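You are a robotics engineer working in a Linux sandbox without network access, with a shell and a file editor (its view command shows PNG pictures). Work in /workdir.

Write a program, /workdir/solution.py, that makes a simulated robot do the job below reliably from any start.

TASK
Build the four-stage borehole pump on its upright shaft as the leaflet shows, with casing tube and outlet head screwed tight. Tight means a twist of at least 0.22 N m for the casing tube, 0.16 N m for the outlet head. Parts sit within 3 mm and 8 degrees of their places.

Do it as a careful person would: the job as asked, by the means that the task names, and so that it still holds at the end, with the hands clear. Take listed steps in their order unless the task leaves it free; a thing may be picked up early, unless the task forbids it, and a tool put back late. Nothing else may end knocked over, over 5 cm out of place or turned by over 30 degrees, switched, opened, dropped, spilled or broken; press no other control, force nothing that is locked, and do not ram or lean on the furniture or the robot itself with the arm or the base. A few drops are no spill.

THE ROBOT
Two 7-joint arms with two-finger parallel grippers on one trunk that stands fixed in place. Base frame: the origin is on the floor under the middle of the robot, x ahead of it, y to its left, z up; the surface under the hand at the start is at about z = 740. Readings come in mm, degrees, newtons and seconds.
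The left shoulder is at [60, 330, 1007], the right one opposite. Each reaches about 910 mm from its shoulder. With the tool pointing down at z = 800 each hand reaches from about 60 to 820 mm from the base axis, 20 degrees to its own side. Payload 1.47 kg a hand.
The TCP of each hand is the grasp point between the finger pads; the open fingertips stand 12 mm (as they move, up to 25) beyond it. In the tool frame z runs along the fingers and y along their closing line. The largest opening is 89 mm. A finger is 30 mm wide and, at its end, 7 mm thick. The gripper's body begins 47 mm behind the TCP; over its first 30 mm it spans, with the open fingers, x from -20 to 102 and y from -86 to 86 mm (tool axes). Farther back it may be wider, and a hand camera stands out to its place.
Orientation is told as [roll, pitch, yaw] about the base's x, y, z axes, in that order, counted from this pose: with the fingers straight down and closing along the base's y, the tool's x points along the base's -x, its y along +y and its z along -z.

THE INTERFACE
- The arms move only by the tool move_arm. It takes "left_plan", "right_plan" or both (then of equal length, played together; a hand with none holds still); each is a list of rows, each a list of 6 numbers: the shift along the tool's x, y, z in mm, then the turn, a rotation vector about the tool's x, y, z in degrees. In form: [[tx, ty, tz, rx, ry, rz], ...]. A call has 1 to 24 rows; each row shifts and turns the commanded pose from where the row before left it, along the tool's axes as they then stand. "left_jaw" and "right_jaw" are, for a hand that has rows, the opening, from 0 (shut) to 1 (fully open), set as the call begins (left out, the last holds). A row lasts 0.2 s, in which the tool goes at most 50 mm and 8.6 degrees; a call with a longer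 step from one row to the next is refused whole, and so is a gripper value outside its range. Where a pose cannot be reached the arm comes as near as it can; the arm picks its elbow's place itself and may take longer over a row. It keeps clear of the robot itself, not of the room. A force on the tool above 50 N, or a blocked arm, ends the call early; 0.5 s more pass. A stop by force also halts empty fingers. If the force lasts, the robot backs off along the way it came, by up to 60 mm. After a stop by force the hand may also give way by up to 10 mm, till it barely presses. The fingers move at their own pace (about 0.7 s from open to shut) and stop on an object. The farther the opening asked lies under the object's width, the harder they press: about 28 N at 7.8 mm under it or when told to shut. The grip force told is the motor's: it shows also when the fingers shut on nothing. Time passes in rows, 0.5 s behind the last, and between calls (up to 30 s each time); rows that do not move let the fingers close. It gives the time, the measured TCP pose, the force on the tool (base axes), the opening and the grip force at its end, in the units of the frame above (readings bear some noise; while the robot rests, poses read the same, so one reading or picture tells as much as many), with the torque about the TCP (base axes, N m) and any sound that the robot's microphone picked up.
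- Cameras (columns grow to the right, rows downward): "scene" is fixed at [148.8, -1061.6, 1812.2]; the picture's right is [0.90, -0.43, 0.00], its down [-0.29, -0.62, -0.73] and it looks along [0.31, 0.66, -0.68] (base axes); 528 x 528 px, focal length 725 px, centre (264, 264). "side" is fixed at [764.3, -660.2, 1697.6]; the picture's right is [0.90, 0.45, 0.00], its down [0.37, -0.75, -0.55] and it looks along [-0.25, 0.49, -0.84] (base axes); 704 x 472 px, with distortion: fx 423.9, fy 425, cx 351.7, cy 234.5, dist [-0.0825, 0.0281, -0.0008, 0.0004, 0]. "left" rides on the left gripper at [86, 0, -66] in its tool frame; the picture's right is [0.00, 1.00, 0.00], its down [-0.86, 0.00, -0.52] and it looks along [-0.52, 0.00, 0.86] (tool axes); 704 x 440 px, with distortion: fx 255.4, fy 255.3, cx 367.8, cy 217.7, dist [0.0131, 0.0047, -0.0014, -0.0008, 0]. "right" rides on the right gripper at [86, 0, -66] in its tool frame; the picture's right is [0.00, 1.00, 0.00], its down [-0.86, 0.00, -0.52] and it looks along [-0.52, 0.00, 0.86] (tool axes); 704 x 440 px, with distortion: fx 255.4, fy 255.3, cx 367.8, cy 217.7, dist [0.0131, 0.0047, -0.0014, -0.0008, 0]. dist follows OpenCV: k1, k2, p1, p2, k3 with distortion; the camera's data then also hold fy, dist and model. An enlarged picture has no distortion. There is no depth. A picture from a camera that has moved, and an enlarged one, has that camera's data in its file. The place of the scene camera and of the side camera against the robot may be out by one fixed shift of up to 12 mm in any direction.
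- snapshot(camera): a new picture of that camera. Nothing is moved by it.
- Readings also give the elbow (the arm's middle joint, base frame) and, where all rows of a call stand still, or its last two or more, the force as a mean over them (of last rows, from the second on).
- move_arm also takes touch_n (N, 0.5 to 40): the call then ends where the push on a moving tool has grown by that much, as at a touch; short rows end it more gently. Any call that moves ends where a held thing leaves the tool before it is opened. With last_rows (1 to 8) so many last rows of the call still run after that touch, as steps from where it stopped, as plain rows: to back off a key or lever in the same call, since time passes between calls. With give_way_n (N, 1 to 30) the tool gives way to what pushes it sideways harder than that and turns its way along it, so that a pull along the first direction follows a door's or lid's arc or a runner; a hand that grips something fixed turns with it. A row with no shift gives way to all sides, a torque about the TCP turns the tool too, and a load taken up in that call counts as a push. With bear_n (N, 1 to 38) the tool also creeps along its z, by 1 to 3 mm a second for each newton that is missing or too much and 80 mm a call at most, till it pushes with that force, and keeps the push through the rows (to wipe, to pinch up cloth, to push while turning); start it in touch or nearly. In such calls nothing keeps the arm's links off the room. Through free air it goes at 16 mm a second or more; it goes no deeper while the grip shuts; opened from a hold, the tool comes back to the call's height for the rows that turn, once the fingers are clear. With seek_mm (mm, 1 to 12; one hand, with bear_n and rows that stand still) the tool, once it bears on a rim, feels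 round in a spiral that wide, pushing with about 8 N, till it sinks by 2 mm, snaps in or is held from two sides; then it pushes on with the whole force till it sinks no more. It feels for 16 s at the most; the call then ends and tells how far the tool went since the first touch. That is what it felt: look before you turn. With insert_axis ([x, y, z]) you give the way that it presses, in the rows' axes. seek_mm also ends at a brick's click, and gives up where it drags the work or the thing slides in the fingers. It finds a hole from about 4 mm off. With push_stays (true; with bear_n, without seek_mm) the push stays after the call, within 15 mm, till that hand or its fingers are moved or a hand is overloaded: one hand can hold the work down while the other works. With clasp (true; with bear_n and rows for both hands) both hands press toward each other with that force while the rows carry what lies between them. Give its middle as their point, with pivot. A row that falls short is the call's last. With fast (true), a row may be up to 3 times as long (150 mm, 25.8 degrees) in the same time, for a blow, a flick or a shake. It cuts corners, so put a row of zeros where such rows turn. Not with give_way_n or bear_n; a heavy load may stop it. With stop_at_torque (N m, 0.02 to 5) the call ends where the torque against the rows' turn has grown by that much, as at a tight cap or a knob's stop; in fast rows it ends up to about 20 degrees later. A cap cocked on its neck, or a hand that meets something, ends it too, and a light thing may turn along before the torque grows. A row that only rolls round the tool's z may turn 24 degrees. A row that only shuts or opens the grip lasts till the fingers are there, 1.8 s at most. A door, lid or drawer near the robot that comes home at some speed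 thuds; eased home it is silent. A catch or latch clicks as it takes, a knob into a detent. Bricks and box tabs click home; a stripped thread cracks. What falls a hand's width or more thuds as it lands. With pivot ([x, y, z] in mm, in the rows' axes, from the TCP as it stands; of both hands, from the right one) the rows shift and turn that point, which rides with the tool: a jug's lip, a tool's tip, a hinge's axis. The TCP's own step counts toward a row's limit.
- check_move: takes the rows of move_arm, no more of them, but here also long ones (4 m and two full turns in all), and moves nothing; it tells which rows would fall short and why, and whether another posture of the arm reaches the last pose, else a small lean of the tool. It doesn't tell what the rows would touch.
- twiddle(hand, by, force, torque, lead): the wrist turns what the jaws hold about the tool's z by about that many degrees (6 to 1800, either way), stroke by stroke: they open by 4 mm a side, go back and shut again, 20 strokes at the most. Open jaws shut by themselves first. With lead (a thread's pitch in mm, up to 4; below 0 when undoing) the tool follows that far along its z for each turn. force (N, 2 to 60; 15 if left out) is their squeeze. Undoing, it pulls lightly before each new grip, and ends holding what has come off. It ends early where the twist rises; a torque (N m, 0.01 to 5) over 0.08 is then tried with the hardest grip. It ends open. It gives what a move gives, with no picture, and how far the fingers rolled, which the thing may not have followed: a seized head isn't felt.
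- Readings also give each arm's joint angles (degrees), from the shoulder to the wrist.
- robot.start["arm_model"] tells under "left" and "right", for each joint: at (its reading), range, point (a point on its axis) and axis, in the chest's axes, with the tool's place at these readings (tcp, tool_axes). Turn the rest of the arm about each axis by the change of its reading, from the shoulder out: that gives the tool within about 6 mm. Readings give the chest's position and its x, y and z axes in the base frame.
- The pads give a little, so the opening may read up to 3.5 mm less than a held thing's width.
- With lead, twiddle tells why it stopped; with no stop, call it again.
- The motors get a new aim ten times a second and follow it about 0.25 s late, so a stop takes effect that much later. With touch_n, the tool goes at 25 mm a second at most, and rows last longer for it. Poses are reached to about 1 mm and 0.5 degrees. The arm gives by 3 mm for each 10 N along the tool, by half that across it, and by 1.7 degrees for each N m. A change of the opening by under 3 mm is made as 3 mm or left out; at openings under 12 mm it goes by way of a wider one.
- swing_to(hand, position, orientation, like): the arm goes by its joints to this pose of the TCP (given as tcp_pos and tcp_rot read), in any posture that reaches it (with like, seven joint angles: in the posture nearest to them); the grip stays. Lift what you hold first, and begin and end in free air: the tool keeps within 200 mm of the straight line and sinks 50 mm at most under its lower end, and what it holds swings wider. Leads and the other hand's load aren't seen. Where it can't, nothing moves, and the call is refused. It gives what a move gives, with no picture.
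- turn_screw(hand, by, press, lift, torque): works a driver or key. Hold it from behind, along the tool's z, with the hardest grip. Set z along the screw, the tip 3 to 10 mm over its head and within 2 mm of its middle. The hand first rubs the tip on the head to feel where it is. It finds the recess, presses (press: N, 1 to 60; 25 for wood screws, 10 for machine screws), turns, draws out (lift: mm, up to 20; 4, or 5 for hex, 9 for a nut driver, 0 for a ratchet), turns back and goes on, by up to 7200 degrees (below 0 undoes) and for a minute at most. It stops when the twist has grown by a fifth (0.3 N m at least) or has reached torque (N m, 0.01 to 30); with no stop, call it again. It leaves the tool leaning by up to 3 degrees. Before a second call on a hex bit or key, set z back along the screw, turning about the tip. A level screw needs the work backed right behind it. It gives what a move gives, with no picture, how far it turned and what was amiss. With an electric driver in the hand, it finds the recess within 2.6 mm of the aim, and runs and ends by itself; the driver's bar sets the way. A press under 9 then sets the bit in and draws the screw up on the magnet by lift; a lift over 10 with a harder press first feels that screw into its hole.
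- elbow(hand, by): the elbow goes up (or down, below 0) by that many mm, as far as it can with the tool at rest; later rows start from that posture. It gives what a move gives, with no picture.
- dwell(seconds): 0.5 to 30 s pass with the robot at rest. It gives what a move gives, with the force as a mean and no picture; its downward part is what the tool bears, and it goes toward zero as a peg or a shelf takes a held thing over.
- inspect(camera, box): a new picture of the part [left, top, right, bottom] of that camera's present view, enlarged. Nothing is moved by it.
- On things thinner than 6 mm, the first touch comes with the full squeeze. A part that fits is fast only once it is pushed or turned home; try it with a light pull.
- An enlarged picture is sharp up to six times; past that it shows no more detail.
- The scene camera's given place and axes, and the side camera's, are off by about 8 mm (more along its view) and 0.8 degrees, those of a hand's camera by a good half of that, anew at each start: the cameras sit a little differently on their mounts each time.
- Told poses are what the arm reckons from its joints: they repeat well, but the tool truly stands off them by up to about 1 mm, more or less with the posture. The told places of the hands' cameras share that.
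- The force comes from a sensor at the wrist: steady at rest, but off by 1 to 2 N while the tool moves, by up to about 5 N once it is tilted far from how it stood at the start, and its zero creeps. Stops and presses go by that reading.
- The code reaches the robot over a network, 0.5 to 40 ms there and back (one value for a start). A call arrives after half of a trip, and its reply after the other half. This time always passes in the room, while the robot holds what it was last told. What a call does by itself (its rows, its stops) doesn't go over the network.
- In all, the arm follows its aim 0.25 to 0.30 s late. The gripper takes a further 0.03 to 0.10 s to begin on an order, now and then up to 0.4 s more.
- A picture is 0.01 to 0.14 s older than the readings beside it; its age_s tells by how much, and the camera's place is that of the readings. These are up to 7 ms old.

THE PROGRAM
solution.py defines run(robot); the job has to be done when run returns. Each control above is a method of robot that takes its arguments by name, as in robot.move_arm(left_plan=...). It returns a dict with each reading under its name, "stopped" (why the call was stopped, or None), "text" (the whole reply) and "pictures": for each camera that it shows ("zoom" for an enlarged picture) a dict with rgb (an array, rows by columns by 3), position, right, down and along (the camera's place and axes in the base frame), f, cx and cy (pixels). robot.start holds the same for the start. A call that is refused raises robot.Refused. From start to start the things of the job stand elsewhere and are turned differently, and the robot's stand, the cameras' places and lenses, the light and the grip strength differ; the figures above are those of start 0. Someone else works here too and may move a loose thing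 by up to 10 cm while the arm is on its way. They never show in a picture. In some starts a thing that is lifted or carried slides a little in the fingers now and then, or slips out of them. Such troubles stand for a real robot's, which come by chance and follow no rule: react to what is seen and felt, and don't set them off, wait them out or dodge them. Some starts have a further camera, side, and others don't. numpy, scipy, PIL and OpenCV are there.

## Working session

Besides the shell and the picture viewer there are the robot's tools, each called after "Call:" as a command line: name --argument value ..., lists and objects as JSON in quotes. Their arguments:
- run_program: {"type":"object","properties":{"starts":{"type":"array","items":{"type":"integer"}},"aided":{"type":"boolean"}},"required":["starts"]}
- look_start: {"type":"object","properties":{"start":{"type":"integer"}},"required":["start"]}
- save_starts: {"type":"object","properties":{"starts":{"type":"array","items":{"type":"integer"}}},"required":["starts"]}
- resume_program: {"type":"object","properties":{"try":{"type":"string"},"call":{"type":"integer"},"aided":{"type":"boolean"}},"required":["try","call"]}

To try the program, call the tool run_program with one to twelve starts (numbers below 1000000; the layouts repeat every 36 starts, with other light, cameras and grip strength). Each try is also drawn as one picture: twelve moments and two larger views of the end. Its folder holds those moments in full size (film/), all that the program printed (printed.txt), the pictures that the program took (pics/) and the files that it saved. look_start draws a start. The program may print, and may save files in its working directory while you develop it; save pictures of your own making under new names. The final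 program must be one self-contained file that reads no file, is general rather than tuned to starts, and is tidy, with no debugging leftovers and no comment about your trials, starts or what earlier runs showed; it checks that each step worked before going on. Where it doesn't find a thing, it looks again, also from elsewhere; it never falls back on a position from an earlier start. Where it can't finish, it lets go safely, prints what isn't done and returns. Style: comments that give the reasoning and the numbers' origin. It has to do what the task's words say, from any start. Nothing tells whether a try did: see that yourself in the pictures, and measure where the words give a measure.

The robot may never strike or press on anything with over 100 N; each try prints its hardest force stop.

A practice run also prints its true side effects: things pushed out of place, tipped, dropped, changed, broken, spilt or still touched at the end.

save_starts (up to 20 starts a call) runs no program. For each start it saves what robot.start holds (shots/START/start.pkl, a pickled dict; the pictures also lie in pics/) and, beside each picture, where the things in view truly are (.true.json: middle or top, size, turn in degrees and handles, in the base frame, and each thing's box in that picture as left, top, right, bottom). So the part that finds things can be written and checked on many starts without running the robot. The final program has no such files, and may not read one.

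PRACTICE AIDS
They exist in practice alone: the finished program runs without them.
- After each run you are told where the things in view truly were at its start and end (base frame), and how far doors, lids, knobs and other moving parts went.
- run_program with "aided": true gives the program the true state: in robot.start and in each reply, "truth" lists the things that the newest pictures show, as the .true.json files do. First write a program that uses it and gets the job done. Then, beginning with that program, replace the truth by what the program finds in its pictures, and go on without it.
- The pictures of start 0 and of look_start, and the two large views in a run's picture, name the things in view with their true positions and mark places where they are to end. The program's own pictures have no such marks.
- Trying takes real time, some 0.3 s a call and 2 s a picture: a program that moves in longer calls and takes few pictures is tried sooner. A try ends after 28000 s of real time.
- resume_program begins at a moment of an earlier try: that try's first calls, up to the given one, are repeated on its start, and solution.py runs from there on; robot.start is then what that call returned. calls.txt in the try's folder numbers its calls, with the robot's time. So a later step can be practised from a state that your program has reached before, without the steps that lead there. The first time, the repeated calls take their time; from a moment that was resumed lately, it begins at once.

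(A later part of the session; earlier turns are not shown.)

```bash
cd /workdir; cat src/10_basics.py src/12_parts.py src/15_view.py src/17_fit.py
```

```text
import itertools
from dataclasses import dataclass

import cv2
import numpy as np
from scipy.ndimage import maximum_filter
from scipy.optimize import least_squares
from scipy.spatial.transform import Rotation

BENCH = 740.0       # height of the bench top, from the task
UP = np.array([0.0, 0.0, 1.0])


class Stuck(Exception):
    """A step cannot be finished."""


def note(*words):
    """Development log."""
    print(*[np.round(w * 1.0, 2).tolist() if isinstance(w, (np.ndarray, float)) else w for w in words], file=LOG, flush=True)
LOG = open("log.txt", "w")


# ------------------------------------------------------------------ geometry

def unit(vector):
    return vector / np.linalg.norm(vector, axis=-1, keepdims=True)


def wrap(angle, period=360.0):
    return (angle + period / 2) % period - period / 2


def level(heading):
    """Horizontal unit vector at this angle from the base's x axis."""
    a = np.radians(heading)
    return np.stack([np.cos(a), np.sin(a), np.zeros_like(a)], -1)


def bearing(vector):
    return np.degrees(np.arctan2(vector[..., 1], vector[..., 0]))


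def turn(rotation_vector):
    """Rotation matrix of a rotation vector in degrees."""
    return Rotation.from_rotvec(np.asarray(rotation_vector, float), degrees=True).as_matrix()


def turn_of(matrix):
    return Rotation.from_matrix(matrix).as_rotvec(degrees=True)


def attitude(heading, lean):
    """Tool axes (as columns) with level closing line and the fingers leaning from straight
    down towards the heading. The hand's camera is then on the heading's side, on top."""
    ahead, t = level(heading), np.radians(np.asarray(lean, float))[..., None]
    x, z = ahead * np.cos(t) + UP * np.sin(t), ahead * np.sin(t) - UP * np.cos(t)
    return np.stack([x, np.cross(z, x), z], -1)


def at_height(point, z):
    return np.array([point[0], point[1], z], float)


# --------------------------------------------------------------------- parts

# Colours as ranges of lightness, red over green and blue over green, against the wood's.
WOOD = (-1.0, 0.35), (-0.13, 0.13), (-0.13, 0.15)
BLUE = (-0.6, 0.6), (-1.2, -0.25), (0.25, 1.0)
RED = (-0.7, 0.5), (0.3, 1.3), (-0.3, 0.3)
GREEN = (-0.5, 0.6), (-1.6, -0.35), (-0.7, -0.05)
BRASS = (-0.7, 0.9), (-0.2, 0.35), (-1.0, -0.07)
WHITE = (0.25, 1.2), (-0.25, 0.05), (-0.06, 0.25)
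GREY = (-0.1, 0.9), (-0.25, 0.05), (0.0, 0.25)
BLACK = (-1.8, 0.2), (-0.25, 0.05), (0.0, 0.25)
SHADE = (-2.5, 0.1), (-0.25, 0.3), (-0.7, 0.25)
SLATE = (-0.7, 0.4), (-0.5, -0.1), (0.1, 0.4)
STEEL = (0.15, 1.5), (-0.3, 0.0), (0.0, 0.3)
THIN_STEEL = (-0.3, 1.5), (-0.3, 0.02), (0.02, 0.3)


@dataclass(frozen=True)
class Kind:
    """A kind of round part. Measures are in mm, from pictures; heights count from its foot."""
    name: str
    rings: tuple        # round edges (radius, height) that show from above, the clearest first
    bands: tuple        # (radius, height, colour) of places that tell it from the other kinds
    radius: float
    height: float
    width: float = 0    # across the wall that the fingers hold
    low: float = 0      # the lowest that a finger's corner comes


STRAINER = Kind("strainer ring", ((28.2, 26), (29.5, 26)), ((28.85, 26, THIN_STEEL), (18, 0, SHADE)), 29.5, 26, 59, 15)
SPACER = Kind("thrust spacer", ((6.2, 11.5), (8.3, 11.5)), ((7.3, 11.5, BRASS), (2, 6, SHADE)), 8.3, 12, 16.5, 2.5)
CUP = Kind("stage cup", ((24.1, 15), (27, 15), (9.5, 3)), ((25.5, 15, BLACK),), 27, 15.5, 54, 4.5)
IMPELLER = Kind("stage impeller", ((21.5, 7.7), (12, 8), (5.4, 21)), ((15, 8, WHITE), (19.5, 8, WHITE)), 21.5, 21, 16.5, 11)
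DIFFUSER = Kind("stage diffuser", ((24, 11.3), (27, 11.3), (8.9, 3.8)), ((25.5, 11.3, BLUE),), 27, 11.5, 54, 4)
SLEEVE = Kind("bearing sleeve", ((6, 11), (8.1, 11)), ((7, 11, WHITE), (2, 6, SHADE)), 8.1, 11, 16, 2.5)
SPIDER = Kind("bearing spider", ((24, 18.5), (27, 18.5), (12.5, 14), (8.6, 14)), ((25.5, 18.5, RED),), 27, 18.5, 54, 5)
SEAT = Kind("valve seat", ((24, 12.5), (27, 12.5), (19, 11), (11.8, 7)), ((25.5, 12.5, GREY), (15, 9, GREY)), 27, 12.5, 54, 4)
POPPET = Kind("poppet", ((17.5, 9.2), (5.5, 21.5)), ((12, 9.2, GREEN),), 17.5, 22, 12, 12)
HEAD = Kind("outlet head", ((12.6, 43.3), (20, 43), (29.8, 17)), ((16.3, 43.3, BRASS), (5, 40, SHADE)), 30, 43.5, 39, 27)
BASE = Kind("pump base", ((24, 60), (26.5, 60)), ((15, 48, BRASS), (50, 8, SLATE)), 62, 60)
TUBE = Kind("casing tube", ((28.2, 138), (29.5, 138)), (), 29.5, 138, 59)

ROUND_KINDS = BASE, HEAD, STRAINER, SPIDER, DIFFUSER, SEAT, CUP, IMPELLER, POPPET, SPACER, SLEEVE


@dataclass(eq=False)
class Thing:
    """A part on the bench."""
    kind: Kind
    foot: np.ndarray
    score: float = 1.0
    heading: float = None                     # of the tube's axis while it lies on its side


# ------------------------------------------------------------------ pictures

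class View:
    """An enlarged, and so undistorted, picture with its camera.

    `mount` corrects the camera's told place (mm) and axes (degrees). `wood` is the bench's
    colour to this camera: colours are judged against it, which takes out light and colour cast."""

    def __init__(self, picture, mount, wood):
        self.rgb = picture["rgb"]
        self.tone = np.log((self.rgb + 10.0) / (wood + 10.0)).astype(np.float32)
        self.size = np.array(self.rgb.shape[1::-1])
        self.told_place = np.array(picture["position"], float)
        axes = np.array([picture["right"], picture["down"], picture["along"]], float).T
        self.told_axes = Rotation.from_matrix(axes).as_matrix()
        # The told centre counts from the corner of a pixel, array indices from its middle.
        self.lens = np.array([[picture["f"], 0, picture["cx"] - 0.5],
                              [0, picture["f"], picture["cy"] - 0.5], [0, 0, 1]])
        self.slopes = edge_tensor(self.tone)
        self.correct(mount)

    def correct(self, mount):
        self.place = self.told_place + self.told_axes @ mount[:3]
        self.axes = self.told_axes @ turn(mount[3:6])

    def project(self, points):
        local = (np.asarray(points, float) - self.place) @ self.axes @ self.lens.T
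        return local[..., :2] / np.maximum(local[..., 2:], 1e-3)

    def on_plane(self, pixels, z):
        rays = np.c_[pixels, np.ones(len(pixels))] @ np.linalg.inv(self.lens).T @ self.axes.T
        return self.place + rays * ((z - self.place[2]) / rays[:, 2:])

    def shows(self, points, margin=2):
        pixels = self.project(points)
        return ((pixels > margin) & (pixels < self.size - 1 - margin)).all(-1)

    def pixel_size(self, point):
        """Millimetres to a pixel at that point."""
        return (point - self.place) @ self.axes[:, 2] / self.lens[0, 0]

    def plan(self, corner, shape, z, scale=1.0):
        """The level plane at height z redrawn as a map (columns along x, rows along y, `scale`
        mm to a pixel), and the part of that map which the picture covers."""
        steps = np.column_stack([[scale, 0, 0], [0, scale, 0], at_height(corner, z) - self.place])
        matrix, flags = self.lens @ self.axes.T @ steps, cv2.INTER_LINEAR | cv2.WARP_INVERSE_MAP
        shrink = scale * self.lens[0, 0] / (self.place[2] - z)
        tone = cv2.GaussianBlur(self.tone, (0, 0), shrink / 2.5) if shrink > 1.5 else self.tone
        size = (int(shape[0]), int(shape[1]))
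        seen = cv2.warpPerspective(np.full(tone.shape[:2], 255, np.uint8), matrix, size, flags=flags)
        return cv2.warpPerspective(tone, matrix, size, flags=flags, borderMode=cv2.BORDER_REPLICATE), seen == 255


def edge_tensor(tone):
    """For each pixel the squared slope of the colours: as a vector at twice the slope's angle,
    so that dark-to-light and light-to-dark edges are alike, and as its whole size."""
    # The wood's grain and shadows are mostly in lightness, so changes of hue weigh more.
    smooth = cv2.GaussianBlur(colour(tone) * np.float32([1.5, 2, 2]), (0, 0), 0.8)
    dx, dy = (cv2.Sobel(smooth, cv2.CV_32F, *order, scale=1 / 8) for order in ((1, 0), (0, 1)))
    xx, yy, xy = (cv2.transform(product, np.ones((1, 3))) for product in (dx * dx, dy * dy, dx * dy))
    return cv2.GaussianBlur(np.dstack([xx - yy, 2 * xy, xx + yy]), (0, 0), 0.6)


def sample(image, pixels):
    """Bilinear values of an image at an array of pixels."""
    flat = pixels.reshape(-1, pixels.shape[-2], 2).astype(np.float32)
    values = cv2.remap(image, flat, None, cv2.INTER_LINEAR, borderMode=cv2.BORDER_REPLICATE)
    return values.reshape(pixels.shape[:-1] + image.shape[2:])


def colour(tone):
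    """Lightness, red over green and blue over green of a tone, all as logarithms against wood."""
    return np.stack([tone.mean(-1), tone[..., 0] - tone[..., 1], tone[..., 2] - tone[..., 1]], -1)


def is_wood(tone):
    return (np.abs(colour(cv2.GaussianBlur(tone, (0, 0), 1.5))) < [0.5, 0.1, 0.14]).all(-1)


# --------------------------------------------------------------- calibration

FIELD = np.array([[270.0, -700.0], [930.0, 510.0]])      # corners of the bench within reach


def match_grain(views, search):
    """Pixels that show the same speck of wood in two views, as (view, view, pixels, pixels)."""
    half, scale = 12, 0.8                     # patches of 20 mm
    reach = half + int(search / scale)
    maps, pairs = [], []
    for view in views:
        tone, seen = view.plan(FIELD[0], (FIELD[1] - FIELD[0]) / scale, BENCH, scale)
        grain = cv2.GaussianBlur(tone.mean(2), (0, 0), 1) - cv2.GaussianBlur(tone.mean(2), (0, 0), 5)
        bare = cv2.erode((is_wood(tone) & seen).astype(np.uint8), np.ones((2 * half + 7,) * 2), borderValue=0)
        bare[:reach] = bare[-reach:] = bare[:, :reach] = bare[:, -reach:] = 0
        maps.append((grain, bare))
    for a, b in itertools.combinations(range(len(views)), 2):
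        specks = cv2.goodFeaturesToTrack(maps[a][0], 60, 0.05, half, mask=maps[a][1] & maps[b][1], blockSize=9)
        found = []
        for x, y in np.reshape([] if specks is None else specks, (-1, 2)).astype(int):
            likeness = cv2.matchTemplate(maps[b][0][y - reach:y + reach + 1, x - reach:x + reach + 1],
                                         maps[a][0][y - half:y + half + 1, x - half:x + half + 1],
                                         cv2.TM_CCOEFF_NORMED)
            _, best, _, (u, v) = cv2.minMaxLoc(likeness)
            if best > 0.8 and 0 < min(u, v) and max(u, v) < len(likeness) - 1:
                offset = summit(likeness[v - 1:v + 2, u - 1:u + 2])
                if np.abs(offset).max() < 1:
                    found.append([[x, y], np.array([x + u, y + v]) + half - reach + offset])
        if len(found) > 3:
            points = np.insert(FIELD[0] + scale * np.array(found), 2, BENCH, -1)
            pairs.append((views[a], views[b], views[a].project(points[:, 0]), views[b].project(points[:, 1])))
    return pairs


def summit(w):
    """Where the paraboloid through 3 by 3 values has its top, from their middle."""
    twist = (w[2, 2] + w[0, 0] - w[0, 2] - w[2, 0]) / 4
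    bend = np.array([[w[1, 2] + w[1, 0] - 2 * w[1, 1], twist], [twist, w[2, 1] + w[0, 1] - 2 * w[1, 1]]])
    return -np.linalg.pinv(bend) @ [w[1, 2] - w[1, 0], w[2, 1] - w[0, 1]] / 2


def calibrate(views):
    """The camera's error on its mount: the one at which views from different headings and leans
    agree on where the wood's specks are. The views are corrected by it. Also returns the median
    disagreement that is left, in mm."""
    def misses(mount):
        for view in views:
            view.correct(mount)
        apart = [(a.on_plane(in_a, BENCH) - b.on_plane(in_b, BENCH))[:, :2].ravel() for a, b, in_a, in_b in pairs]
        return np.concatenate(apart + [mount / [50, 50, 50, 5, 5, 5]])

    mount = np.zeros(6)
    for search in (20, 4):                    # the told mount can put a speck 15 mm off
        pairs = match_grain(views, search)
        mount = least_squares(misses, mount, loss="soft_l1", f_scale=0.3).x
    left = np.abs(misses(mount))
    return mount, np.median(left) if len(left) > 200 else np.inf


# ------------------------------------------------- fitting outlines to edges

FAINT_EDGE = 0.05       # slope of the log colours per pixel at which an edge counts half


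def on_edges(view, points, onward, slopes, power=1.0):
    """How well curves lie on edges that run their way, per point. `onward` is each point moved
    a little along its curve. With power 1 any clear edge counts as 1, whatever its contrast;
    with a lower power strong edges count more, which makes the best place stand out sharper."""
    pixels = view.project(points)
    dx, dy = np.moveaxis(unit(view.project(onward) - pixels + 1e-9), -1, 0)
    slope = sample(slopes, pixels)
    across = slope[..., 0] * (dy * dy - dx * dx) - slope[..., 1] * 2 * dx * dy
    inside = ((pixels > 1) & (pixels < view.size - 2)).all(-1)
    return inside * across / (slope[..., 2] + FAINT_EDGE ** 2) ** power


def fit(views, outline, start, reach, rounds=4):
    """The values at which outline(values, view) lies best on the views' edges, and a score of
    up to 1. It searches a grid within `reach` of the start (the first value is in mm), then
    ever finer ones; edges are widened to suit each grid, so that none falls between its points."""
    best, step = np.array(start, float), np.array(reach, float) / 3
    grid = np.array(list(itertools.product(*[range(-3, 4) if size else [0] for size in step])))
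    for _ in range(rounds):
        values, total = best + grid * step, 0
        for view in views:
            points, onward = outline(values, view)
            blur = 0.4 * step[0] / view.pixel_size(points[len(grid) // 2].mean(0))
            slopes = cv2.GaussianBlur(view.slopes, (0, 0), blur) if blur > 0.5 else view.slopes
            total = total + on_edges(view, points, onward, slopes, 0.75).mean(-1)
        best, step = values[np.argmax(total)], step / 3
    return best, np.mean([on_edges(view, *outline(best[None], view), view.slopes).mean() for view in views])


def circle(radius, height, count=48):
    return radius * level(np.arange(count) * 360 / count) + height * UP


def round_outline(rings):
    """Outline of level circles (radius, height) round an upright axis; values: its foot."""
    shape = np.vstack([circle(radius, height) for radius, height in rings])
    return lambda feet, view: (feet[:, None] + shape, feet[:, None] + shape @ turn(UP).T)


def polygon_outline(sides, apothem):
    """Outline of a level regular polygon; values: its middle and the heading of one of its flats."""
    along = np.tile(np.linspace(-0.8, 0.8, 9), sides)[:, None] * apothem * np.tan(np.pi / sides)

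    def outline(values, view):
        normals = values[:, 3:] + np.repeat(np.arange(sides) * 360 / sides, 9)
        points = values[:, None, :3] + apothem * level(normals) + along * level(normals + 90)
        return points, points + 0.1 * level(normals + 90)
    return outline


TUBE_RADIUS, TUBE_LENGTH = 29.5, 138.0


def lying_tube_outline(values, view):
    """Outline of the tube on its side; values: x and y of its middle, and its heading."""
    middle = np.insert(values[:, :2], 2, BENCH + TUBE_RADIUS, 1)[:, None]
    axis, across = level(values[:, 2:]), level(values[:, 2:] + 90)
    # Seen along the axis, the camera stands at this angle round the tube, and sees this far round.
    aside, above = np.sum((view.place - middle) * across, -1), view.place[2] - middle[..., 2]
    facing, half = np.arctan2(above, aside), np.arccos(TUBE_RADIUS / np.hypot(above, aside))
    ends, flanks = np.linspace(-0.9, 0.9, 16), np.linspace(-0.95, 0.95, 24)
    lengthwise = np.r_[-np.ones(16), np.ones(16), flanks, flanks]
    roundwise = np.r_[ends, ends, -np.ones(24), np.ones(24)]
    on_end = np.arange(80) < 32

    def surface(lengthwise, roundwise):
        angle = (facing + half * roundwise)[..., None]
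        return (middle + axis * lengthwise[:, None] * TUBE_LENGTH / 2
                + TUBE_RADIUS * (across * np.cos(angle) + UP * np.sin(angle)))
    return surface(lengthwise, roundwise), surface(lengthwise + 0.01 * ~on_end, roundwise + 0.01 * on_end)
```

```bash
cd /workdir; cat src/20_chain.py src/25_room.py src/30_hand.py
```

```text
# ---------------------------------------------------------------- kinematics

class Chain:
    """One arm's kinematics, for many postures at once; used to choose postures and check room."""

    def __init__(self, model, chest, side):
        self.side = side                      # +1 for the left arm, -1 for the right one
        self.home = np.array(model["at"])
        self.limits = np.array(model["range"])
        self.points = np.array(model["point"]) + chest
        self.axes = unit(np.array(model["axis"]))
        self.tcp = np.array(model["tcp"]) + chest
        self.tool = Rotation.from_matrix(np.array(model["tool_axes"]).T).as_matrix()
        self.shoulder = self.points[0]

    def forward(self, joints):
        """TCP, tool axes, and each joint's point and axis, for rows of joint angles."""
        n = len(joints)
        rot, shift = np.tile(np.eye(3), (n, 1, 1)), np.zeros((n, 3))
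        points, axes = np.empty((n, 7, 3)), np.empty((n, 7, 3))
        for i in range(7):
            points[:, i], axes[:, i] = rot @ self.points[i] + shift, rot @ self.axes[i]
            rot = rot @ turn(np.outer(joints[:, i] - self.home[i], self.axes[i]))
            shift = points[:, i] - rot @ self.points[i]
        return rot @ self.tcp + shift, rot @ self.tool, points, axes

    def solve(self, tcp, tool, near=None):
        """Postures for rows of poses, and which of them are reached with room to spare.

        Of all postures that reach a pose, this takes the one with the elbow up and the wrist
        least twisted, or with `near` the one next to that posture."""
        tcp, tool = np.reshape(tcp, (-1, 3)), np.reshape(tool, (-1, 3, 3))
        if near is None:
            # 247 mm lie between TCP and wrist along the tool.
            azimuth = bearing(tcp - 247 * tool[:, :, 2] - self.shoulder)
            twist = wrap(bearing(tool[:, :, 1]) + 90 - azimuth)
            joints = np.tile([0.0, 15, 0, 110, 0, 45, 0], (len(tcp), 1))
            joints[:, 0], joints[:, 6] = -self.side * azimuth, self.side * twist
            liked, weight = np.zeros(7), np.array([0, 0, 1, 0, 0.5, 0, 0.05])
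        else:
            joints = np.array(np.broadcast_to(near, (len(tcp), 7)), float)
            liked, weight = joints.copy(), np.full(7, 0.3)
        for step in range(40):
            p, rot, points, axes = self.forward(joints)
            # Lengths count in units of 200 mm, so that they weigh about as much as radians.
            miss = np.c_[(tcp - p) / 200, np.radians(turn_of(tool @ rot.transpose(0, 2, 1)))]
            jac = np.concatenate([np.cross(axes, p[:, None] - points) / 200, axes], 2)
            inverse = jac @ np.linalg.inv(jac.transpose(0, 2, 1) @ jac + 2e-3 * np.eye(6))
            pull = np.radians(liked - joints)[..., None] * weight[:, None] * (step < 30)
            move = (inverse @ (miss[..., None] - jac.transpose(0, 2, 1) @ pull) + pull)[..., 0]
            move /= np.maximum(1, np.abs(move).max(1, keepdims=True) / 0.3)
            joints = np.clip(joints + np.degrees(move), *self.limits.T)
        spare = np.minimum(joints - self.limits[:, 0], self.limits[:, 1] - joints).min(1)
        # The arm is fully stretched with joint 4 at 23 degrees.
        return joints, (np.abs(miss).max(1) < 0.005) & (spare > 10) & (joints[:, 3] > 40)


# ----------------------------------------------------------------- clearance

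FULL_OPENING = 88.8
FINGER_HALF_WIDTH = 15.0


def finger_reach(opening):
    """How far the fingertips stand beyond the TCP. The fingers ride on 55 mm links that are
    upright at 20 mm opening, which gives the stated 12 mm when open and 25 mm at most."""
    return 25 - 54.8 + np.sqrt(54.8 ** 2 - (opening / 2 - 10) ** 2)


def hand_balls(opening):
    """Balls (x, y, z, radius in the tool's frame) that wrap the hand; the fingers' come first."""
    tip, pad = finger_reach(opening), opening / 2
    finger = [(x, pad + 3.5, tip - 4, 4.5) for x in (-11, -4, 4, 11)]
    finger += [(x, pad + 6, tip - back, 7.5) for x in (-8, 8) for back in (14, 28)]
    link = [(0, pad + 12, tip - 46, 12), (0, 44 + opening / 3, -43 - opening / 4.5, 15)]
    body = [(0, y, -68, 23) for y in (-32, 0, 32)] + [(0, y, -100, 29) for y in (-24, 24)]
    body += [(20, y, -59, 15) for y in (-14, 0, 14)]                    # the palm's front edge
    body += [(0, 0, -135, 42), (0, 0, -185, 45), (0, 0, -240, 50)]
    body += [(-38, 0, -95, 27), (90, 0, -75, 20), (62, 0, -97, 12)]     # back box, camera, its stick
    return np.array([(x, s * y, z, r) for x, y, z, r in finger + link for s in (1, -1)] + body)


FINGER_BALLS = 16


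def block(foot, height, radius=0.0, length=0.0, width=0.0, heading=0.0):
    """An upright obstacle: a rectangle with `radius` added all round, or just a round post."""
    return np.array(foot[:2]), BENCH + height, radius, np.array([length, width]) / 2, turn(heading * UP)[:2, :2]


class Room:
    """What stands on the bench: blocks and the leaning leaflet."""

    def __init__(self, blocks, leaflet=None):
        self.blocks = blocks
        self.leaflet = leaflet                # middle of its foot, and the heading away from the robot

    def gaps(self, centres, radii):
        """Each ball's distance from the nearest thing, the bench top aside."""
        gap = np.full(centres.shape[:-1], 500.0)
        for middle, top, radius, half, axes in self.blocks:
            beside = np.linalg.norm(np.maximum(np.abs((centres[..., :2] - middle) @ axes) - half, 0), axis=-1) - radius
            above = centres[..., 2] - top
            outside = np.hypot(np.maximum(beside, 0), np.maximum(above, 0))
            gap = np.minimum(gap, outside + np.minimum(np.maximum(beside, above), 0))
        if self.leaflet is not None:
            foot, heading = self.leaflet
            back, along = (centres - foot) @ level(heading), (centres - foot) @ level(heading + 90)
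            up, lean = centres[..., 2] - BENCH, np.radians(LEAFLET_LEAN)
            faces = np.stack([up * np.sin(lean) - back * np.cos(lean),
                              np.abs(along) - LEAFLET_WIDTH / 2, up - LEAFLET_HEIGHT])
            gap = np.minimum(gap, faces.max(0))
        return gap - radii


LEAFLET_WIDTH, LEAFLET_HEIGHT, LEAFLET_LEAN = 420.0, 270.0, 30.0


# -------------------------------------------------------------------- motion

HAND_AT_ZERO = np.diag([-1.0, 1.0, -1.0])     # tool axes at roll = pitch = yaw = 0
CAMERA_ON_TOOL = np.array([86.0, 0.0, -66.0])
CAMERA_LOOK = np.array([-0.5176, 0.0, 0.8556])
STILL = [[0.0] * 6]


class Hand:
    """One arm with its gripper and camera."""

    def __init__(self, robot, name):
        self.robot, self.name = robot, name
        self.side = 1 if name == "left" else -1
        start = robot.start
        self.chain = Chain(start["arm_model"][name], np.array(start["chest position"]), self.side)
        self.mount = np.zeros(6)              # the camera's error on its mount, see calibrate()
        self.wood = np.median(start["pictures"][name]["rgb"], (0, 1))
        self.load = np.zeros((0, 4))          # balls that wrap what the hand holds
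        self.read(start)
        self.aim = self.tcp, self.tool
        self.camera = start["pictures"][name]

    def read(self, reply):
        def told(key):
            return np.array(reply[f"{self.name}_{key}"], float)
        self.tcp, self.joints = told("tcp_pos"), told("joint angles")
        self.tool = Rotation.from_euler("xyz", told("tcp_rot"), degrees=True).as_matrix() @ HAND_AT_ZERO
        self.force, self.torque = told("contact_force"), told("ft_torque")
        self.opening = float(told("grip_width"))
        self.stopped = reply["stopped"]
        if self.stopped:
            self.aim = self.tcp, self.tool
        self.reply = reply

    # ---- moves along straight lines

    def rows(self, rows, opening=None, **options):
        if opening is not None:
            options[self.name + "_jaw"] = float(np.clip(opening / FULL_OPENING, 0, 1))
        self.read(self.robot.move_arm(**{self.name + "_plan": rows}, **options))
        note("  rows", self.name, self.reply["t"], len(rows), options, "tcp", self.tcp, "err", self.tcp - self.aim[0], "F", self.force, "T", self.torque, "w", self.opening, (self.stopped or "")[:330], self.reply.get("sound", ""))

    def line(self, tcp, tool=None, step=40.0, **options):
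        """Go straight to a pose. Rows count from the commanded pose, so that is kept track of.
        Returns False where the move was stopped."""
        start, axes = self.aim
        tool = axes if tool is None else tool
        spin = turn_of(axes.T @ tool)
        count = int(max(1, np.ceil(np.linalg.norm(tcp - start) / step), np.ceil(np.linalg.norm(spin) / 8)))
        rows = [[*((axes @ turn(spin * i / count)).T @ (tcp - start) / count).tolist(), *(spin / count).tolist()]
                for i in range(count)]
        self.aim = np.array(tcp, float), tool
        for first in range(0, count, 24):
            self.rows(rows[first:first + 24], **options)
            if self.stopped:
                return False
        return True

    def shift(self, offset, **options):
        return self.line(self.aim[0] + offset, **options)

    def jaws(self, opening):
        self.rows(STILL, opening)

    def rest(self):
        """Stand still for a steady force reading."""
        self.rows(STILL * 2)
        return self.force

    # ---- moves by the joints

    def clearance(self, room, joints, opening=None):
        """For rows of postures: the least gap at the fingers, at the rest of the hand with its
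        load, and at the arm."""
        tcp, tool, points, axes = self.chain.forward(np.reshape(joints, (-1, 7)))
        balls = np.vstack([hand_balls(self.opening if opening is None else opening), self.load])
        centres = tcp[:, None] + balls[:, :3] @ tool.transpose(0, 2, 1)
        gaps = room.gaps(centres, balls[:, 3])
        body = slice(FINGER_BALLS, len(balls) - len(self.load))
        gaps[:, body] = np.minimum(gaps[:, body], centres[:, body, 2] - balls[body, 3] - BENCH)
        # The forearm lies along joint 5's axis, 343 mm long, and is thickest at the wrist.
        wrist, elbow = points[:, 4], points[:, 3]
        along = axes[:, 4] * np.sign(np.sum(axes[:, 4] * (elbow - wrist), 1, keepdims=True))
        arm = np.stack([wrist + along * far for far in range(0, 350, 57)] + [elbow], 1)
        radii = np.array([62, 58, 52, 48, 48, 48, 48, 65])
        arm_gaps = np.minimum(room.gaps(arm, radii), arm[..., 2] - radii - BENCH)
        return gaps[:, :FINGER_BALLS].min(1), gaps[:, FINGER_BALLS:].min(1), arm_gaps.min(1)

    def swing(self, tcp, tool, joints):
        angles = Rotation.from_matrix(tool @ HAND_AT_ZERO).as_euler("xyz", degrees=True)
        reply = self.robot.swing_to(hand=self.name, position=tcp.tolist(), orientation=angles.tolist(),
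                                    like=joints.tolist())
        self.aim = tcp, tool
        self.read(reply)
        note("  swing", self.name, reply["t"], "tcp", self.tcp, "j", np.round(self.joints), "dj", np.abs(self.joints - joints).max(), "w", self.opening, (self.stopped or "")[:90], reply.get("sound", ""))
        return not self.stopped

    def travel(self, room, tcp, tool, joints=None):
        """Swing to a pose by a way that is clear: directly, or else over raised ends.

        Swings also put the arm back into a chosen posture; in rows alone, elbow and wrist
        drift until a joint is at its limit. Returns False where the pose was not reached."""
        tcp = np.array(tcp, float)
        if joints is None:
            joints, reached = (value[0] for value in self.chain.solve(tcp, tool))
            if not reached:
                return False
        ends = [(*self.aim, self.joints), (tcp, tool, joints)]
        # The way should be 30 mm clear, or no tighter than its ends are.
        wanted = min(30.0, np.min(self.clearance(room, [self.joints, joints])) - 3)
        for height in (0, 900, 950, 1000, 1050, 1100, 1150):
            way = ends[:1]
            for point, axes, near in ends:
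                if point[2] < height - 10:
                    raised = at_height(point, height)
                    way.append((raised, axes, self.chain.solve(raised, axes, near)[0][0]))
            way.append(ends[1])
            postures = np.vstack([np.linspace(a[2], b[2], 25) for a, b in zip(way, way[1:])])
            lowest = self.chain.forward(postures)[0][:, 2].min()
            if np.min(self.clearance(room, postures)) >= wanted and lowest > min(tcp[2], self.tcp[2]) - 15:
                try:
                    return all(self.swing(*stop) for stop in way[1:])
                except self.robot.Refused as why:
                    note("  refused", why, way)
                    return False
        note("  no way", tcp)
        return False

    # ---- pictures

    def pixels(self, points):
        """Roughly where the camera now sees these points; the lens distorts little."""
        across = np.array([0.0, 1.0, 0.0])
        axes = self.tool @ np.column_stack([across, np.cross(CAMERA_LOOK, across), CAMERA_LOOK])
        local = (points - self.tcp - self.tool @ CAMERA_ON_TOOL) @ axes - self.mount[:3]
        return local[..., :2] / local[..., 2:] * self.camera["f"] + [self.camera["cx"], self.camera["cy"]]

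    def picture(self, box):
        reply = self.robot.inspect(camera=self.name, box=[int(round(edge)) for edge in box])
        return reply["pictures"]["zoom"]

    def wide_picture(self):
        """The middle of the camera's view, down to the fingertips."""
        middle, tips = self.pixels(self.tcp + self.tool @ [FINGER_HALF_WIDTH, 0, finger_reach(self.opening)])
        return self.picture([middle - 220, 0, middle + 220, tips - 6])

    def wide_view(self):
        return View(self.wide_picture(), self.mount, self.wood)

    def close_up(self, point, radius):
        """An enlarged picture that holds a ball of this radius round the point."""
        size = np.array(self.camera["rgb"].shape[1::-1])
        ray = unit(point - self.tcp - self.tool @ CAMERA_ON_TOOL)
        across = np.array([self.tool[:, 1], unit(np.cross(ray, self.tool[:, 1]))])
        pixels = self.pixels(point + radius * np.vstack([across, -across]))
        # Beyond six times, enlarging shows no more.
        half = size / 2 * np.clip((np.ptp(pixels, axis=0) / size).max(), 1 / 6, 1)
        middle = np.clip((pixels.min(0) + pixels.max(0)) / 2, half, size - half)
        note("  picture", self.name, point, radius)
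        return View(self.picture([*(middle - half), *(middle + half)]), self.mount, self.wood)
```

```bash
cd /workdir; cat src/40_bench.py src/50_parts.py src/55_stack.py
```

```text
# ------------------------------------------------------------ the bench's map

SHAFT_TOP, SHAFT_RADIUS = 157.0, 6.0

# Places of the right hand's camera (x, y, z, heading, lean) for the first look round; the left
# hand's are their mirror image. They see every spot twice or more, lie well above all that stands
# on the bench, and differ enough in heading, lean and height to tell the camera's mount.
SURVEY = ((430, -420, 1130, -30, 10), (740, -400, 1120, -20, 16), (560, -300, 1060, 80, 16),
          (720, -150, 1120, 10, 22), (560, -80, 1180, -50, 25), (430, -150, 1130, 20, 16))
SECOND_SURVEY = ((400, -280, 1080, 10, 16), (600, -470, 1080, -40, 16), (800, -330, 1100, 0, 25),
                 (660, -250, 1060, 40, 16), (680, 0, 1080, 30, 22), (440, 0, 1080, 50, 16))


class Bench:
    """What is known of the things on the bench, kept up to date by looking."""

    def __init__(self, hands):
        self.hands = hands
        self.things = []                      # loose parts
        self.axis = None                      # foot of the pump's axis
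        self.stack_top = BASE.height          # of what is built so far
        self.leaflet = None
        self.fixtures = []                    # blocks for the pump's plate and the tray

    def room(self, without=None, pump=True):
        """The obstacles; until the pump is found, all is taken to be as tall as its shaft."""
        if self.axis is None:
            return Room([block((0, 0), SHAFT_TOP, 2000)])
        blocks = list(self.fixtures)
        for thing in self.things:
            if thing is without:
                continue
            if thing.heading is None:
                blocks.append(block(thing.foot, thing.kind.height, thing.kind.radius))
            else:
                blocks.append(block(thing.foot, 2 * TUBE_RADIUS, 0, TUBE_LENGTH, 2 * TUBE_RADIUS, thing.heading))
        if pump:
            blocks += [block(self.axis, 22, 35), block(self.axis, self.stack_top, 30),
                       block(self.axis, SHAFT_TOP, SHAFT_RADIUS)]
        return Room(blocks, self.leaflet)

    def park(self, hand):
        """Take the hand up and aside, out of the other one's way."""
        place = np.array([380.0, hand.side * 450.0, 1100.0])
        if np.linalg.norm(hand.tcp - place) > 10 and not hand.travel(self.room(), place, attitude(hand.side * 20, 15)):
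            raise Stuck(f"the {hand.name} hand cannot be taken aside")

    def make_way_for(self, hand):
        self.park(next(other for other in self.hands if other is not hand))

    def tour(self, hand, places):
        """Pictures from these places of the camera."""
        self.make_way_for(hand)
        hand.jaws(FULL_OPENING)
        pictures = []
        for x, y, z, heading, lean in places:
            tool = attitude(-hand.side * heading, lean)
            if hand.travel(self.room(), np.array([x, -hand.side * y, z]) - tool @ CAMERA_ON_TOOL, tool):
                pictures.append(hand.wide_picture())
        return pictures

    def first_look(self):
        """Calibrate the hands' cameras and map the bench."""
        views = []
        for hand in self.hands:
            pictures = []
            for places in (SURVEY, SECOND_SURVEY):
                pictures += self.tour(hand, places)
                hand.wood = np.median(np.vstack([picture["rgb"].reshape(-1, 3) for picture in pictures]), 0)
                own = [View(picture, np.zeros(6), hand.wood) for picture in pictures]
                hand.mount, error = calibrate(own)
                note("calibrated", hand.name, hand.mount, error, hand.wood)
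                if error < 0.6:
                    break
            else:
                raise Stuck(f"the {hand.name} hand's camera cannot be calibrated")
            views += own
        self.map_all(views)

    def map_all(self, views):
        things = find_round_things(views)
        base = next((thing for thing in things if thing.kind is BASE), None)
        self.axis = base.foot
        self.things = [thing for thing in things if thing.kind is not BASE]
        self.leaflet = find_leaflet(views)
        self.fixtures = find_plate(views, self.axis) + find_trays(views)
        tube = find_lying_tube(views, self.room())
        if tube:
            self.things.append(tube)
        note("map", self.axis, self.leaflet)
        for t in self.things: note("   ", t.kind.name, t.foot, t.score, t.heading)

    def update(self, view):
        """Bring the map up to date with a view: someone may have moved a part."""
        for found in find_round_things([view], ROUND_KINDS[1:]):
            if np.linalg.norm(found.foot - self.axis) < 50:
                continue
            known = min(self.things, key=lambda thing: np.linalg.norm(thing.foot - found.foot))
            if np.linalg.norm(known.foot - found.foot) < 8 and known.kind is found.kind:
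                known.foot = found.foot
            else:
                note("  new", found.kind.name, found.foot, found.score)


# ------------------------------------------------------------ planning a grasp

# With the fingers leaning by 44 degrees, the shaft passes in front of the palm, so that a part can
# be carried all the way home, and the hand's camera stands almost straight above the part.
LEAN = 44.0
LEANS = np.array([LEAN, 40, 50, 31, 20, 12, 4])


def grip_pose(kind, foot, heading, lean):
    """Where the hand holds a part that stands at `foot`. It is held by the pads' lowest corners,
    a few millimetres behind its middle, where the pads' edges have risen by 1.8 mm at most."""
    tool = attitude(heading, lean)
    behind = 1.8 / np.tan(np.radians(np.maximum(lean, 22)))
    corner = foot + kind.low * UP - np.asarray(behind)[..., None] * level(heading)
    return corner - tool @ [-FINGER_HALF_WIDTH, 0, finger_reach(kind.width)], tool


def posture_cost(joints):
    """Grows as the elbow folds up or stretches out and as the wrist twists."""
    return ((np.maximum(joints[:, 3] - 140, 0) / 10) ** 2 + (np.maximum(60 - joints[:, 3], 0) / 15) ** 2
            + (joints[:, 4] / 80) ** 2 + (joints[:, 6] / 120) ** 2)


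def shortage(gaps, wanted=(7, 16, 30)):
    """Cost of the gaps at fingers, hand and arm; steep where one is much less than wanted."""
    return sum(30 * (np.maximum(want - gap, 0) / want) ** 2 for gap, want in zip(gaps, wanted))


@dataclass
class Grasp:
    cost: float
    hand: Hand
    heading: float
    lean: float
    opening: float


def plan_grasps(bench, thing, leans):
    """Ways to take the thing with one of these leans, the best first."""
    kind, room, grasps = thing.kind, bench.room(without=thing), []
    headings, leans = (values.ravel() for values in np.meshgrid(np.arange(-180.0, 180, 7.5), leans))
    for hand in bench.hands:
        joints, reached = hand.chain.solve(*grip_pose(kind, thing.foot, headings, leans))
        for play in (16, 9):
            gaps = hand.clearance(room, joints, kind.width + play)
            costs = posture_cost(joints) + shortage(gaps) + np.abs(leans - LEAN) / 8 + (16 - play) / 3
            grasps += [Grasp(costs[i], hand, headings[i], leans[i], kind.width + play)
                       for i in np.flatnonzero(reached & (np.min(gaps, 0) > 0))]
    return sorted(grasps, key=lambda grasp: grasp.cost)


def leans_for(kind, height):
    """The leans at which the hand clears the shaft when it holds this part `height` above the bench."""
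    tcp, tool = grip_pose(kind, (BENCH + height) * UP, 0 * LEANS, LEANS)
    balls = hand_balls(kind.width)[FINGER_BALLS:]
    gaps = Room([block((0, 0), SHAFT_TOP, SHAFT_RADIUS)]).gaps(tcp[:, None] + balls[:, :3] @ tool.transpose(0, 2, 1), balls[:, 3])
    return LEANS[gaps.min(1) > 2]


# ------------------------------------------------------------ stacking the parts

CARRY_HEIGHT = 945.0    # of the TCP: whatever it holds then clears the shaft
BORE_APOTHEM, TIP_APOTHEM = 5.2, 2.65

# The leaflet's steps up to the poppet, with the height of each part's foot above the bench.
STEPS = [(STRAINER, 22.0), (SPACER, 48.0)]
for stage in range(4):
    STEPS += [(CUP, 57.0 + 21 * stage), (IMPELLER, 60.0 + 21 * stage), (DIFFUSER, 69.5 + 21 * stage)]
STEPS += [(SLEEVE, 144.0), (SPIDER, 141.0), (SEAT, 156.5), (POPPET, 162.0)]


class Builder:
    def __init__(self, robot):
        self.hands = [Hand(robot, "right"), Hand(robot, "left")]
        self.bench = Bench(self.hands)

    def take(self, kind, leans):
        bench = self.bench
        plans = [(plan_grasps(bench, thing, leans), thing) for thing in bench.things if thing.kind is kind]
        grasps, thing = min((plan for plan in plans if plan[0]), key=lambda plan: plan[0][0].cost)
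        grasp = grasps[0]
        hand = grasp.hand
        note("TAKE", kind.name, thing.foot, hand.name, grasp.heading, grasp.lean, grasp.opening, grasp.cost)
        bench.make_way_for(hand)
        tcp, tool = grip_pose(kind, thing.foot, grasp.heading, grasp.lean)
        hand.jaws(FULL_OPENING)
        low = hand.chain.solve(tcp, tool)[0]
        assert hand.travel(bench.room(), at_height(tcp, CARRY_HEIGHT), tool, hand.chain.solve(at_height(tcp, CARRY_HEIGHT), tool, low)[0][0])
        bench.update(hand.close_up(thing.foot, 110))
        tcp, tool = grip_pose(kind, thing.foot, grasp.heading, grasp.lean)
        hand.line(tcp + 45 * UP, opening=grasp.opening)
        assert hand.line(tcp, touch_n=5)
        view = hand.close_up(thing.foot + kind.height / 2 * UP, kind.radius + 10)
        foot, score = fit([view], round_outline(kind.rings), thing.foot, (4, 4, 0))
        note("  at grasp", foot - thing.foot, score, fit([view], round_outline(kind.rings), foot, (2, 2, 4)))
        assert score > 0.5
        if np.linalg.norm(foot - thing.foot) > 1:
            hand.line(grip_pose(kind, foot, grasp.heading, grasp.lean)[0])
        hand.jaws(0)
        assert abs(hand.opening - kind.width) < 2
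        hand.held = (foot - hand.tcp) @ hand.tool * [1, 0, 1]
        hand.load = np.array([[*(hand.held + kind.height / 2 * UP @ tool), np.hypot(kind.radius, kind.height / 2)]])
        bench.things.remove(thing)
        assert hand.line(at_height(hand.aim[0], CARRY_HEIGHT))
        return grasp

    def look_at_held(self, hand, kind):
        foot = hand.tcp + hand.tool @ hand.held
        view = hand.close_up(foot + kind.height / 2 * UP, kind.radius + 10)
        seen, score = fit([view], round_outline(kind.rings), foot, (3, 3, 9))
        hand.held = (seen - hand.tcp) @ hand.tool
        note("  held", seen - foot, score, hand.held)
        if kind is IMPELLER:
            (*xyz, flats), score = fit([view], polygon_outline(6, BORE_APOTHEM), (*(seen + 21 * UP), 0), (1, 1, 0, 30))
            note("  bore", np.array(xyz) - seen, flats, score)
            return flats

    def look_at_tip(self, hand):
        tip = self.bench.axis + SHAFT_TOP * UP
        view = hand.close_up(tip, 15)
        (*tip, flats), score = fit([view], polygon_outline(6, TIP_APOTHEM), (*tip, 0), (3, 3, 0, 30))
        note("  tip", hand.name, np.array(tip), flats, score)
        return at_height(tip, BENCH), flats

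    def put(self, grasp, kind, height):
        hand, bench = grasp.hand, self.bench
        headings = np.arange(-180.0, 180, 10)
        if kind is IMPELLER:
            headings = self.flats - self.look_at_held(hand, kind) + grasp.heading + np.arange(0, 360, 60)
        joints, reached = hand.chain.solve(*grip_pose(kind, bench.axis + height * UP, headings, grasp.lean + 0 * headings))
        costs = posture_cost(joints) + shortage(hand.clearance(bench.room(pump=False), joints)) + 1e3 * ~reached
        heading = headings[costs.argmin()]
        note("  heading", heading, costs.min(), joints[costs.argmin()])
        tool = attitude(heading, grasp.lean)
        hover = bench.axis + (SHAFT_TOP + 15) * UP - (kind.radius + 12) * level(heading)
        assert hand.travel(bench.room(), hover - tool @ hand.held, tool)
        bore = self.look_at_held(hand, kind)
        axis, self.flats = self.look_at_tip(hand)
        if kind is IMPELLER:
            tool = turn(wrap(self.flats - bore, 60) * UP) @ hand.tool
        home = axis + height * UP - tool @ hand.held
        hand.line(home + (SHAFT_TOP + 6 - height) * UP, tool)
        for z in sorted({SHAFT_TOP - 10, SHAFT_TOP - 30, height + 15, height + 5, height - 3}, reverse=True):
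            if z < height - 3 or z > SHAFT_TOP:
                continue
            done = hand.line(home + (z - height) * UP, touch_n=6)
            hand.rest()
            note("  down", z, hand.tcp + hand.tool @ hand.held - axis, hand.force)
            if not done:
                self.look_at_held(hand, kind)
                break
        reached = (hand.tcp + hand.tool @ hand.held - axis)[2]
        note("PUT", kind.name, height, reached)
        if reached > height + 4:
            hand.close_up(axis + reached * UP, 45)
            raise Stuck(kind.name)
        hand.jaws(kind.width + 8)
        hand.load = np.zeros((0, 4))
        bench.stack_top = max(bench.stack_top, height + kind.height)
        hand.line(at_height(hand.aim[0], CARRY_HEIGHT))
        hand.shift(-8 * level(heading), opening=FULL_OPENING)
        view = hand.close_up(axis + (height + kind.height) * UP, 40)
        seen, score = fit([view], round_outline(kind.rings), axis + height * UP, (3, 3, 4))
        note("  placed", seen - axis, score)
```

```bash
cd /workdir; cat src/18_find.py
```

```text
# -------------------------------------------------------------- finding things

def within(colours, ranges):
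    return ((colours > np.array(ranges)[:, 0]) & (colours < np.array(ranges)[:, 1])).all(-1)


def colour_at(view, points):
    return np.median(colour(sample(view.tone, view.project(points)[None])[0]), 0)


def ring_places(view, kind):
    """Feet of whatever shows rings of the size of this kind's clearest ones, at their height."""
    height = kind.rings[0][1]
    covered = view.on_plane(np.array([[0, 0], [1, 0], [0, 1], [1, 1]]) * view.size, BENCH + height)[:, :2]
    low, high = np.maximum(covered.min(0), FIELD[0]), np.minimum(covered.max(0), FIELD[1])
    if (high - low).min() < 20:
        return []
    tone, seen = view.plan(low, high - low, BENCH + height)
    slopes = edge_tensor(tone)
    slopes *= (seen / (slopes[..., 2] + FAINT_EDGE ** 2))[..., None]
    y, x = np.mgrid[-32:33, -32:33]
    rings = sum(np.exp(-2 * (np.hypot(x, y) - r) ** 2) / r for r, z in kind.rings if abs(z - height) < 1)
    rings, twice = rings / rings.sum(), 2 * np.arctan2(y, x)
    score = (cv2.filter2D(slopes[..., 0], -1, rings * np.cos(twice))
             + cv2.filter2D(slopes[..., 1], -1, rings * np.sin(twice)))
    rows, columns = np.nonzero((score > 0.45) & (score == maximum_filter(score, 15)))
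    return [at_height(low + place, BENCH) for place in zip(columns, rows)]


def likeness(view, kind, foot):
    """How well the view shows this kind of part standing there: about 0.7 to 1 for the real one."""
    if not all(within(colour_at(view, foot + circle(r, z)), ranges) for r, z, ranges in kind.bands):
        return 0.0
    return on_edges(view, *round_outline(kind.rings)(foot[None], view), view.slopes).mean()


def confirm(views, kind, foot):
    """The part at its best place near there, scored by the two best views of the place: a ring
    at another height fits in one view only, and in the others something may hide the part."""
    top = circle(kind.rings[0][0], kind.rings[0][1], 8)
    views = [view for view in views if view.shows(foot + top).all()] or views
    foot, _ = fit(views, round_outline(kind.rings), foot, (1.5, 1.5, 0), 1)
    scores = sorted(likeness(view, kind, foot) for view in views)
    return Thing(kind, foot, np.mean(scores[-2:]))


def find_round_things(views, kinds=ROUND_KINDS):
    """The round parts that stand on the bench in these views."""
    sightings = []
    for kind, view in itertools.product(kinds, views):
        for foot in ring_places(view, kind):
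            # Wood all round tells a part from a picture on the leaflet or a bolt on the base.
            if kind is BASE or within(colour_at(view, foot + circle(kind.radius + 7, 0)), WOOD):
                if likeness(view, kind, foot) > 0.5:
                    sightings.append(confirm(views, kind, foot))
    things = []
    # Large parts go first, since their hubs and holes can look like small parts.
    for sighting in sorted(sightings, key=lambda s: (s.kind.radius < 10, -s.score)):
        if sighting.score > 0.55 and all(
                np.linalg.norm(sighting.foot - other.foot) > sighting.kind.radius + other.kind.radius - 6
                for other in things):
            things.append(sighting)
    return things


def colour_map(views, ranges, z=BENCH):
    """On a map of the field with 2 mm cells, the share of the views that show this colour."""
    plans = [view.plan(FIELD[0], (FIELD[1] - FIELD[0]) / 2, z, 2.0) for view in views]
    votes = sum(within(colour(tone), ranges) & seen for tone, seen in plans)
    return votes / np.maximum(sum(seen for _, seen in plans), 1)


def patches(mask, fill, least):
    """The connected patches of such a map as lists of points, the largest first. Gaps under
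    `fill` mm are closed, and what is narrower than `least` mm is left out."""
    mask = mask.astype(np.uint8)
    for operation, size in ((cv2.MORPH_CLOSE, fill), (cv2.MORPH_OPEN, least)):
        mask = cv2.morphologyEx(mask, operation, cv2.getStructuringElement(cv2.MORPH_ELLIPSE, (size // 4 * 2 + 1,) * 2))
    count, labels = cv2.connectedComponents(mask)
    return sorted((FIELD[0] + 2.0 * np.argwhere(labels.T == label) for label in range(1, count)), key=len, reverse=True)


def find_leaflet(views):
    """The middle of the leaflet's foot and the heading in which it leans away, or None. On a map
    of the bench, its paper begins along its foot in every view from in front."""
    white = colour_map(views, WHITE) > 0.3
    paper = patches(white, 10, 60)
    if not paper or len(paper[0]) < 3000:
        return None

    def sharpest_start(heading):
        depths = np.sort(paper[0] @ level(heading)[:2])
        lines = np.arange(depths[0], depths[-1], 1.0)
        before, at, behind = (np.searchsorted(depths, lines + offset) for offset in (-10, 0, 10))
        rise = behind - 2 * at + before
        return rise.max(), lines[rise.argmax()], heading
    _, depth, heading = max(sharpest_start(heading) for heading in np.arange(-30.0, 30.0, 0.5))
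    # The margin along the foot bears no print, and so shows the whole width.
    points = FIELD[0] + 2.0 * np.argwhere(white.T)
    along = points[np.abs(points @ level(heading)[:2] - depth - 6) < 4] @ level(heading + 90)[:2]
    middle = max(np.arange(-400.0, 400.0, 2), key=lambda middle: np.sum(np.abs(along - middle) < LEAFLET_WIDTH / 2))
    return depth * level(heading) + middle * level(heading + 90) + BENCH * UP, heading


def find_plate(views, axis):
    """Blocks for the pump's square plate, which is turned as its four white bolts are."""
    ring = axis + circle(71, 8, 360)
    white = sum(within(colour(sample(view.tone, view.project(ring)[None])[0]), WHITE) * view.shows(ring) for view in views)
    diagonal = np.angle(white @ np.exp(4j * np.radians(np.arange(360))), deg=True) / 4
    return [block(axis, 5, 0, 120, 120, diagonal + 45)] + [
        block(axis + 71 * level(diagonal + quarter), 9, 6) for quarter in (0, 90, 180, 270)]


def find_trays(views):
    """Blocks for red things that are much larger than the spider."""
    boxes = [cv2.minAreaRect(points.astype(np.float32))
             for points in patches(colour_map(views, RED, BENCH + 20) > 0.5, 20, 70)]
    return [block(middle, 35, 3, *size, heading) for middle, size, heading in boxes]


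def find_lying_tube(views, room):
    """The tube on its side, or None. Its bright streak says about where; its edges say the rest.
    `room` holds the other things, which may be as bright."""
    middle_height = BENCH + TUBE_RADIUS
    found = []
    for view in views:
        for points in patches(colour_map([view], STEEL, middle_height + 20) > 0.5, 6, 10)[:5]:
            middle = at_height(points.mean(0), middle_height)
            if 120 < len(points) < 2500 and room.gaps(at_height(middle, BENCH + 1), 0) > 15:
                direction = np.linalg.eigh(np.cov(points.T))[1][:, 1]
                found.append((len(points), middle, bearing(direction)))
    tubes = []
    for _, middle, heading in sorted(found, key=lambda streak: -streak[0])[:4]:
        showing = [view for view in views if view.shows(middle, 30)]
        if showing:
            rough, _ = fit(showing, lying_tube_outline, (*middle[:2], heading), (30, 30, 15), 1)
            tubes.append(fit_lying_tube(showing, rough, 10))
    return max((tube for tube in tubes if tube.score > 0.3), key=lambda tube: tube.score, default=None)


def fit_lying_tube(views, guess, reach):
    (x, y, heading), score = fit(views, lying_tube_outline, guess, (reach, reach, reach * 0.6))
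    return Thing(TUBE, np.array([x, y, BENCH]), score, heading)
```

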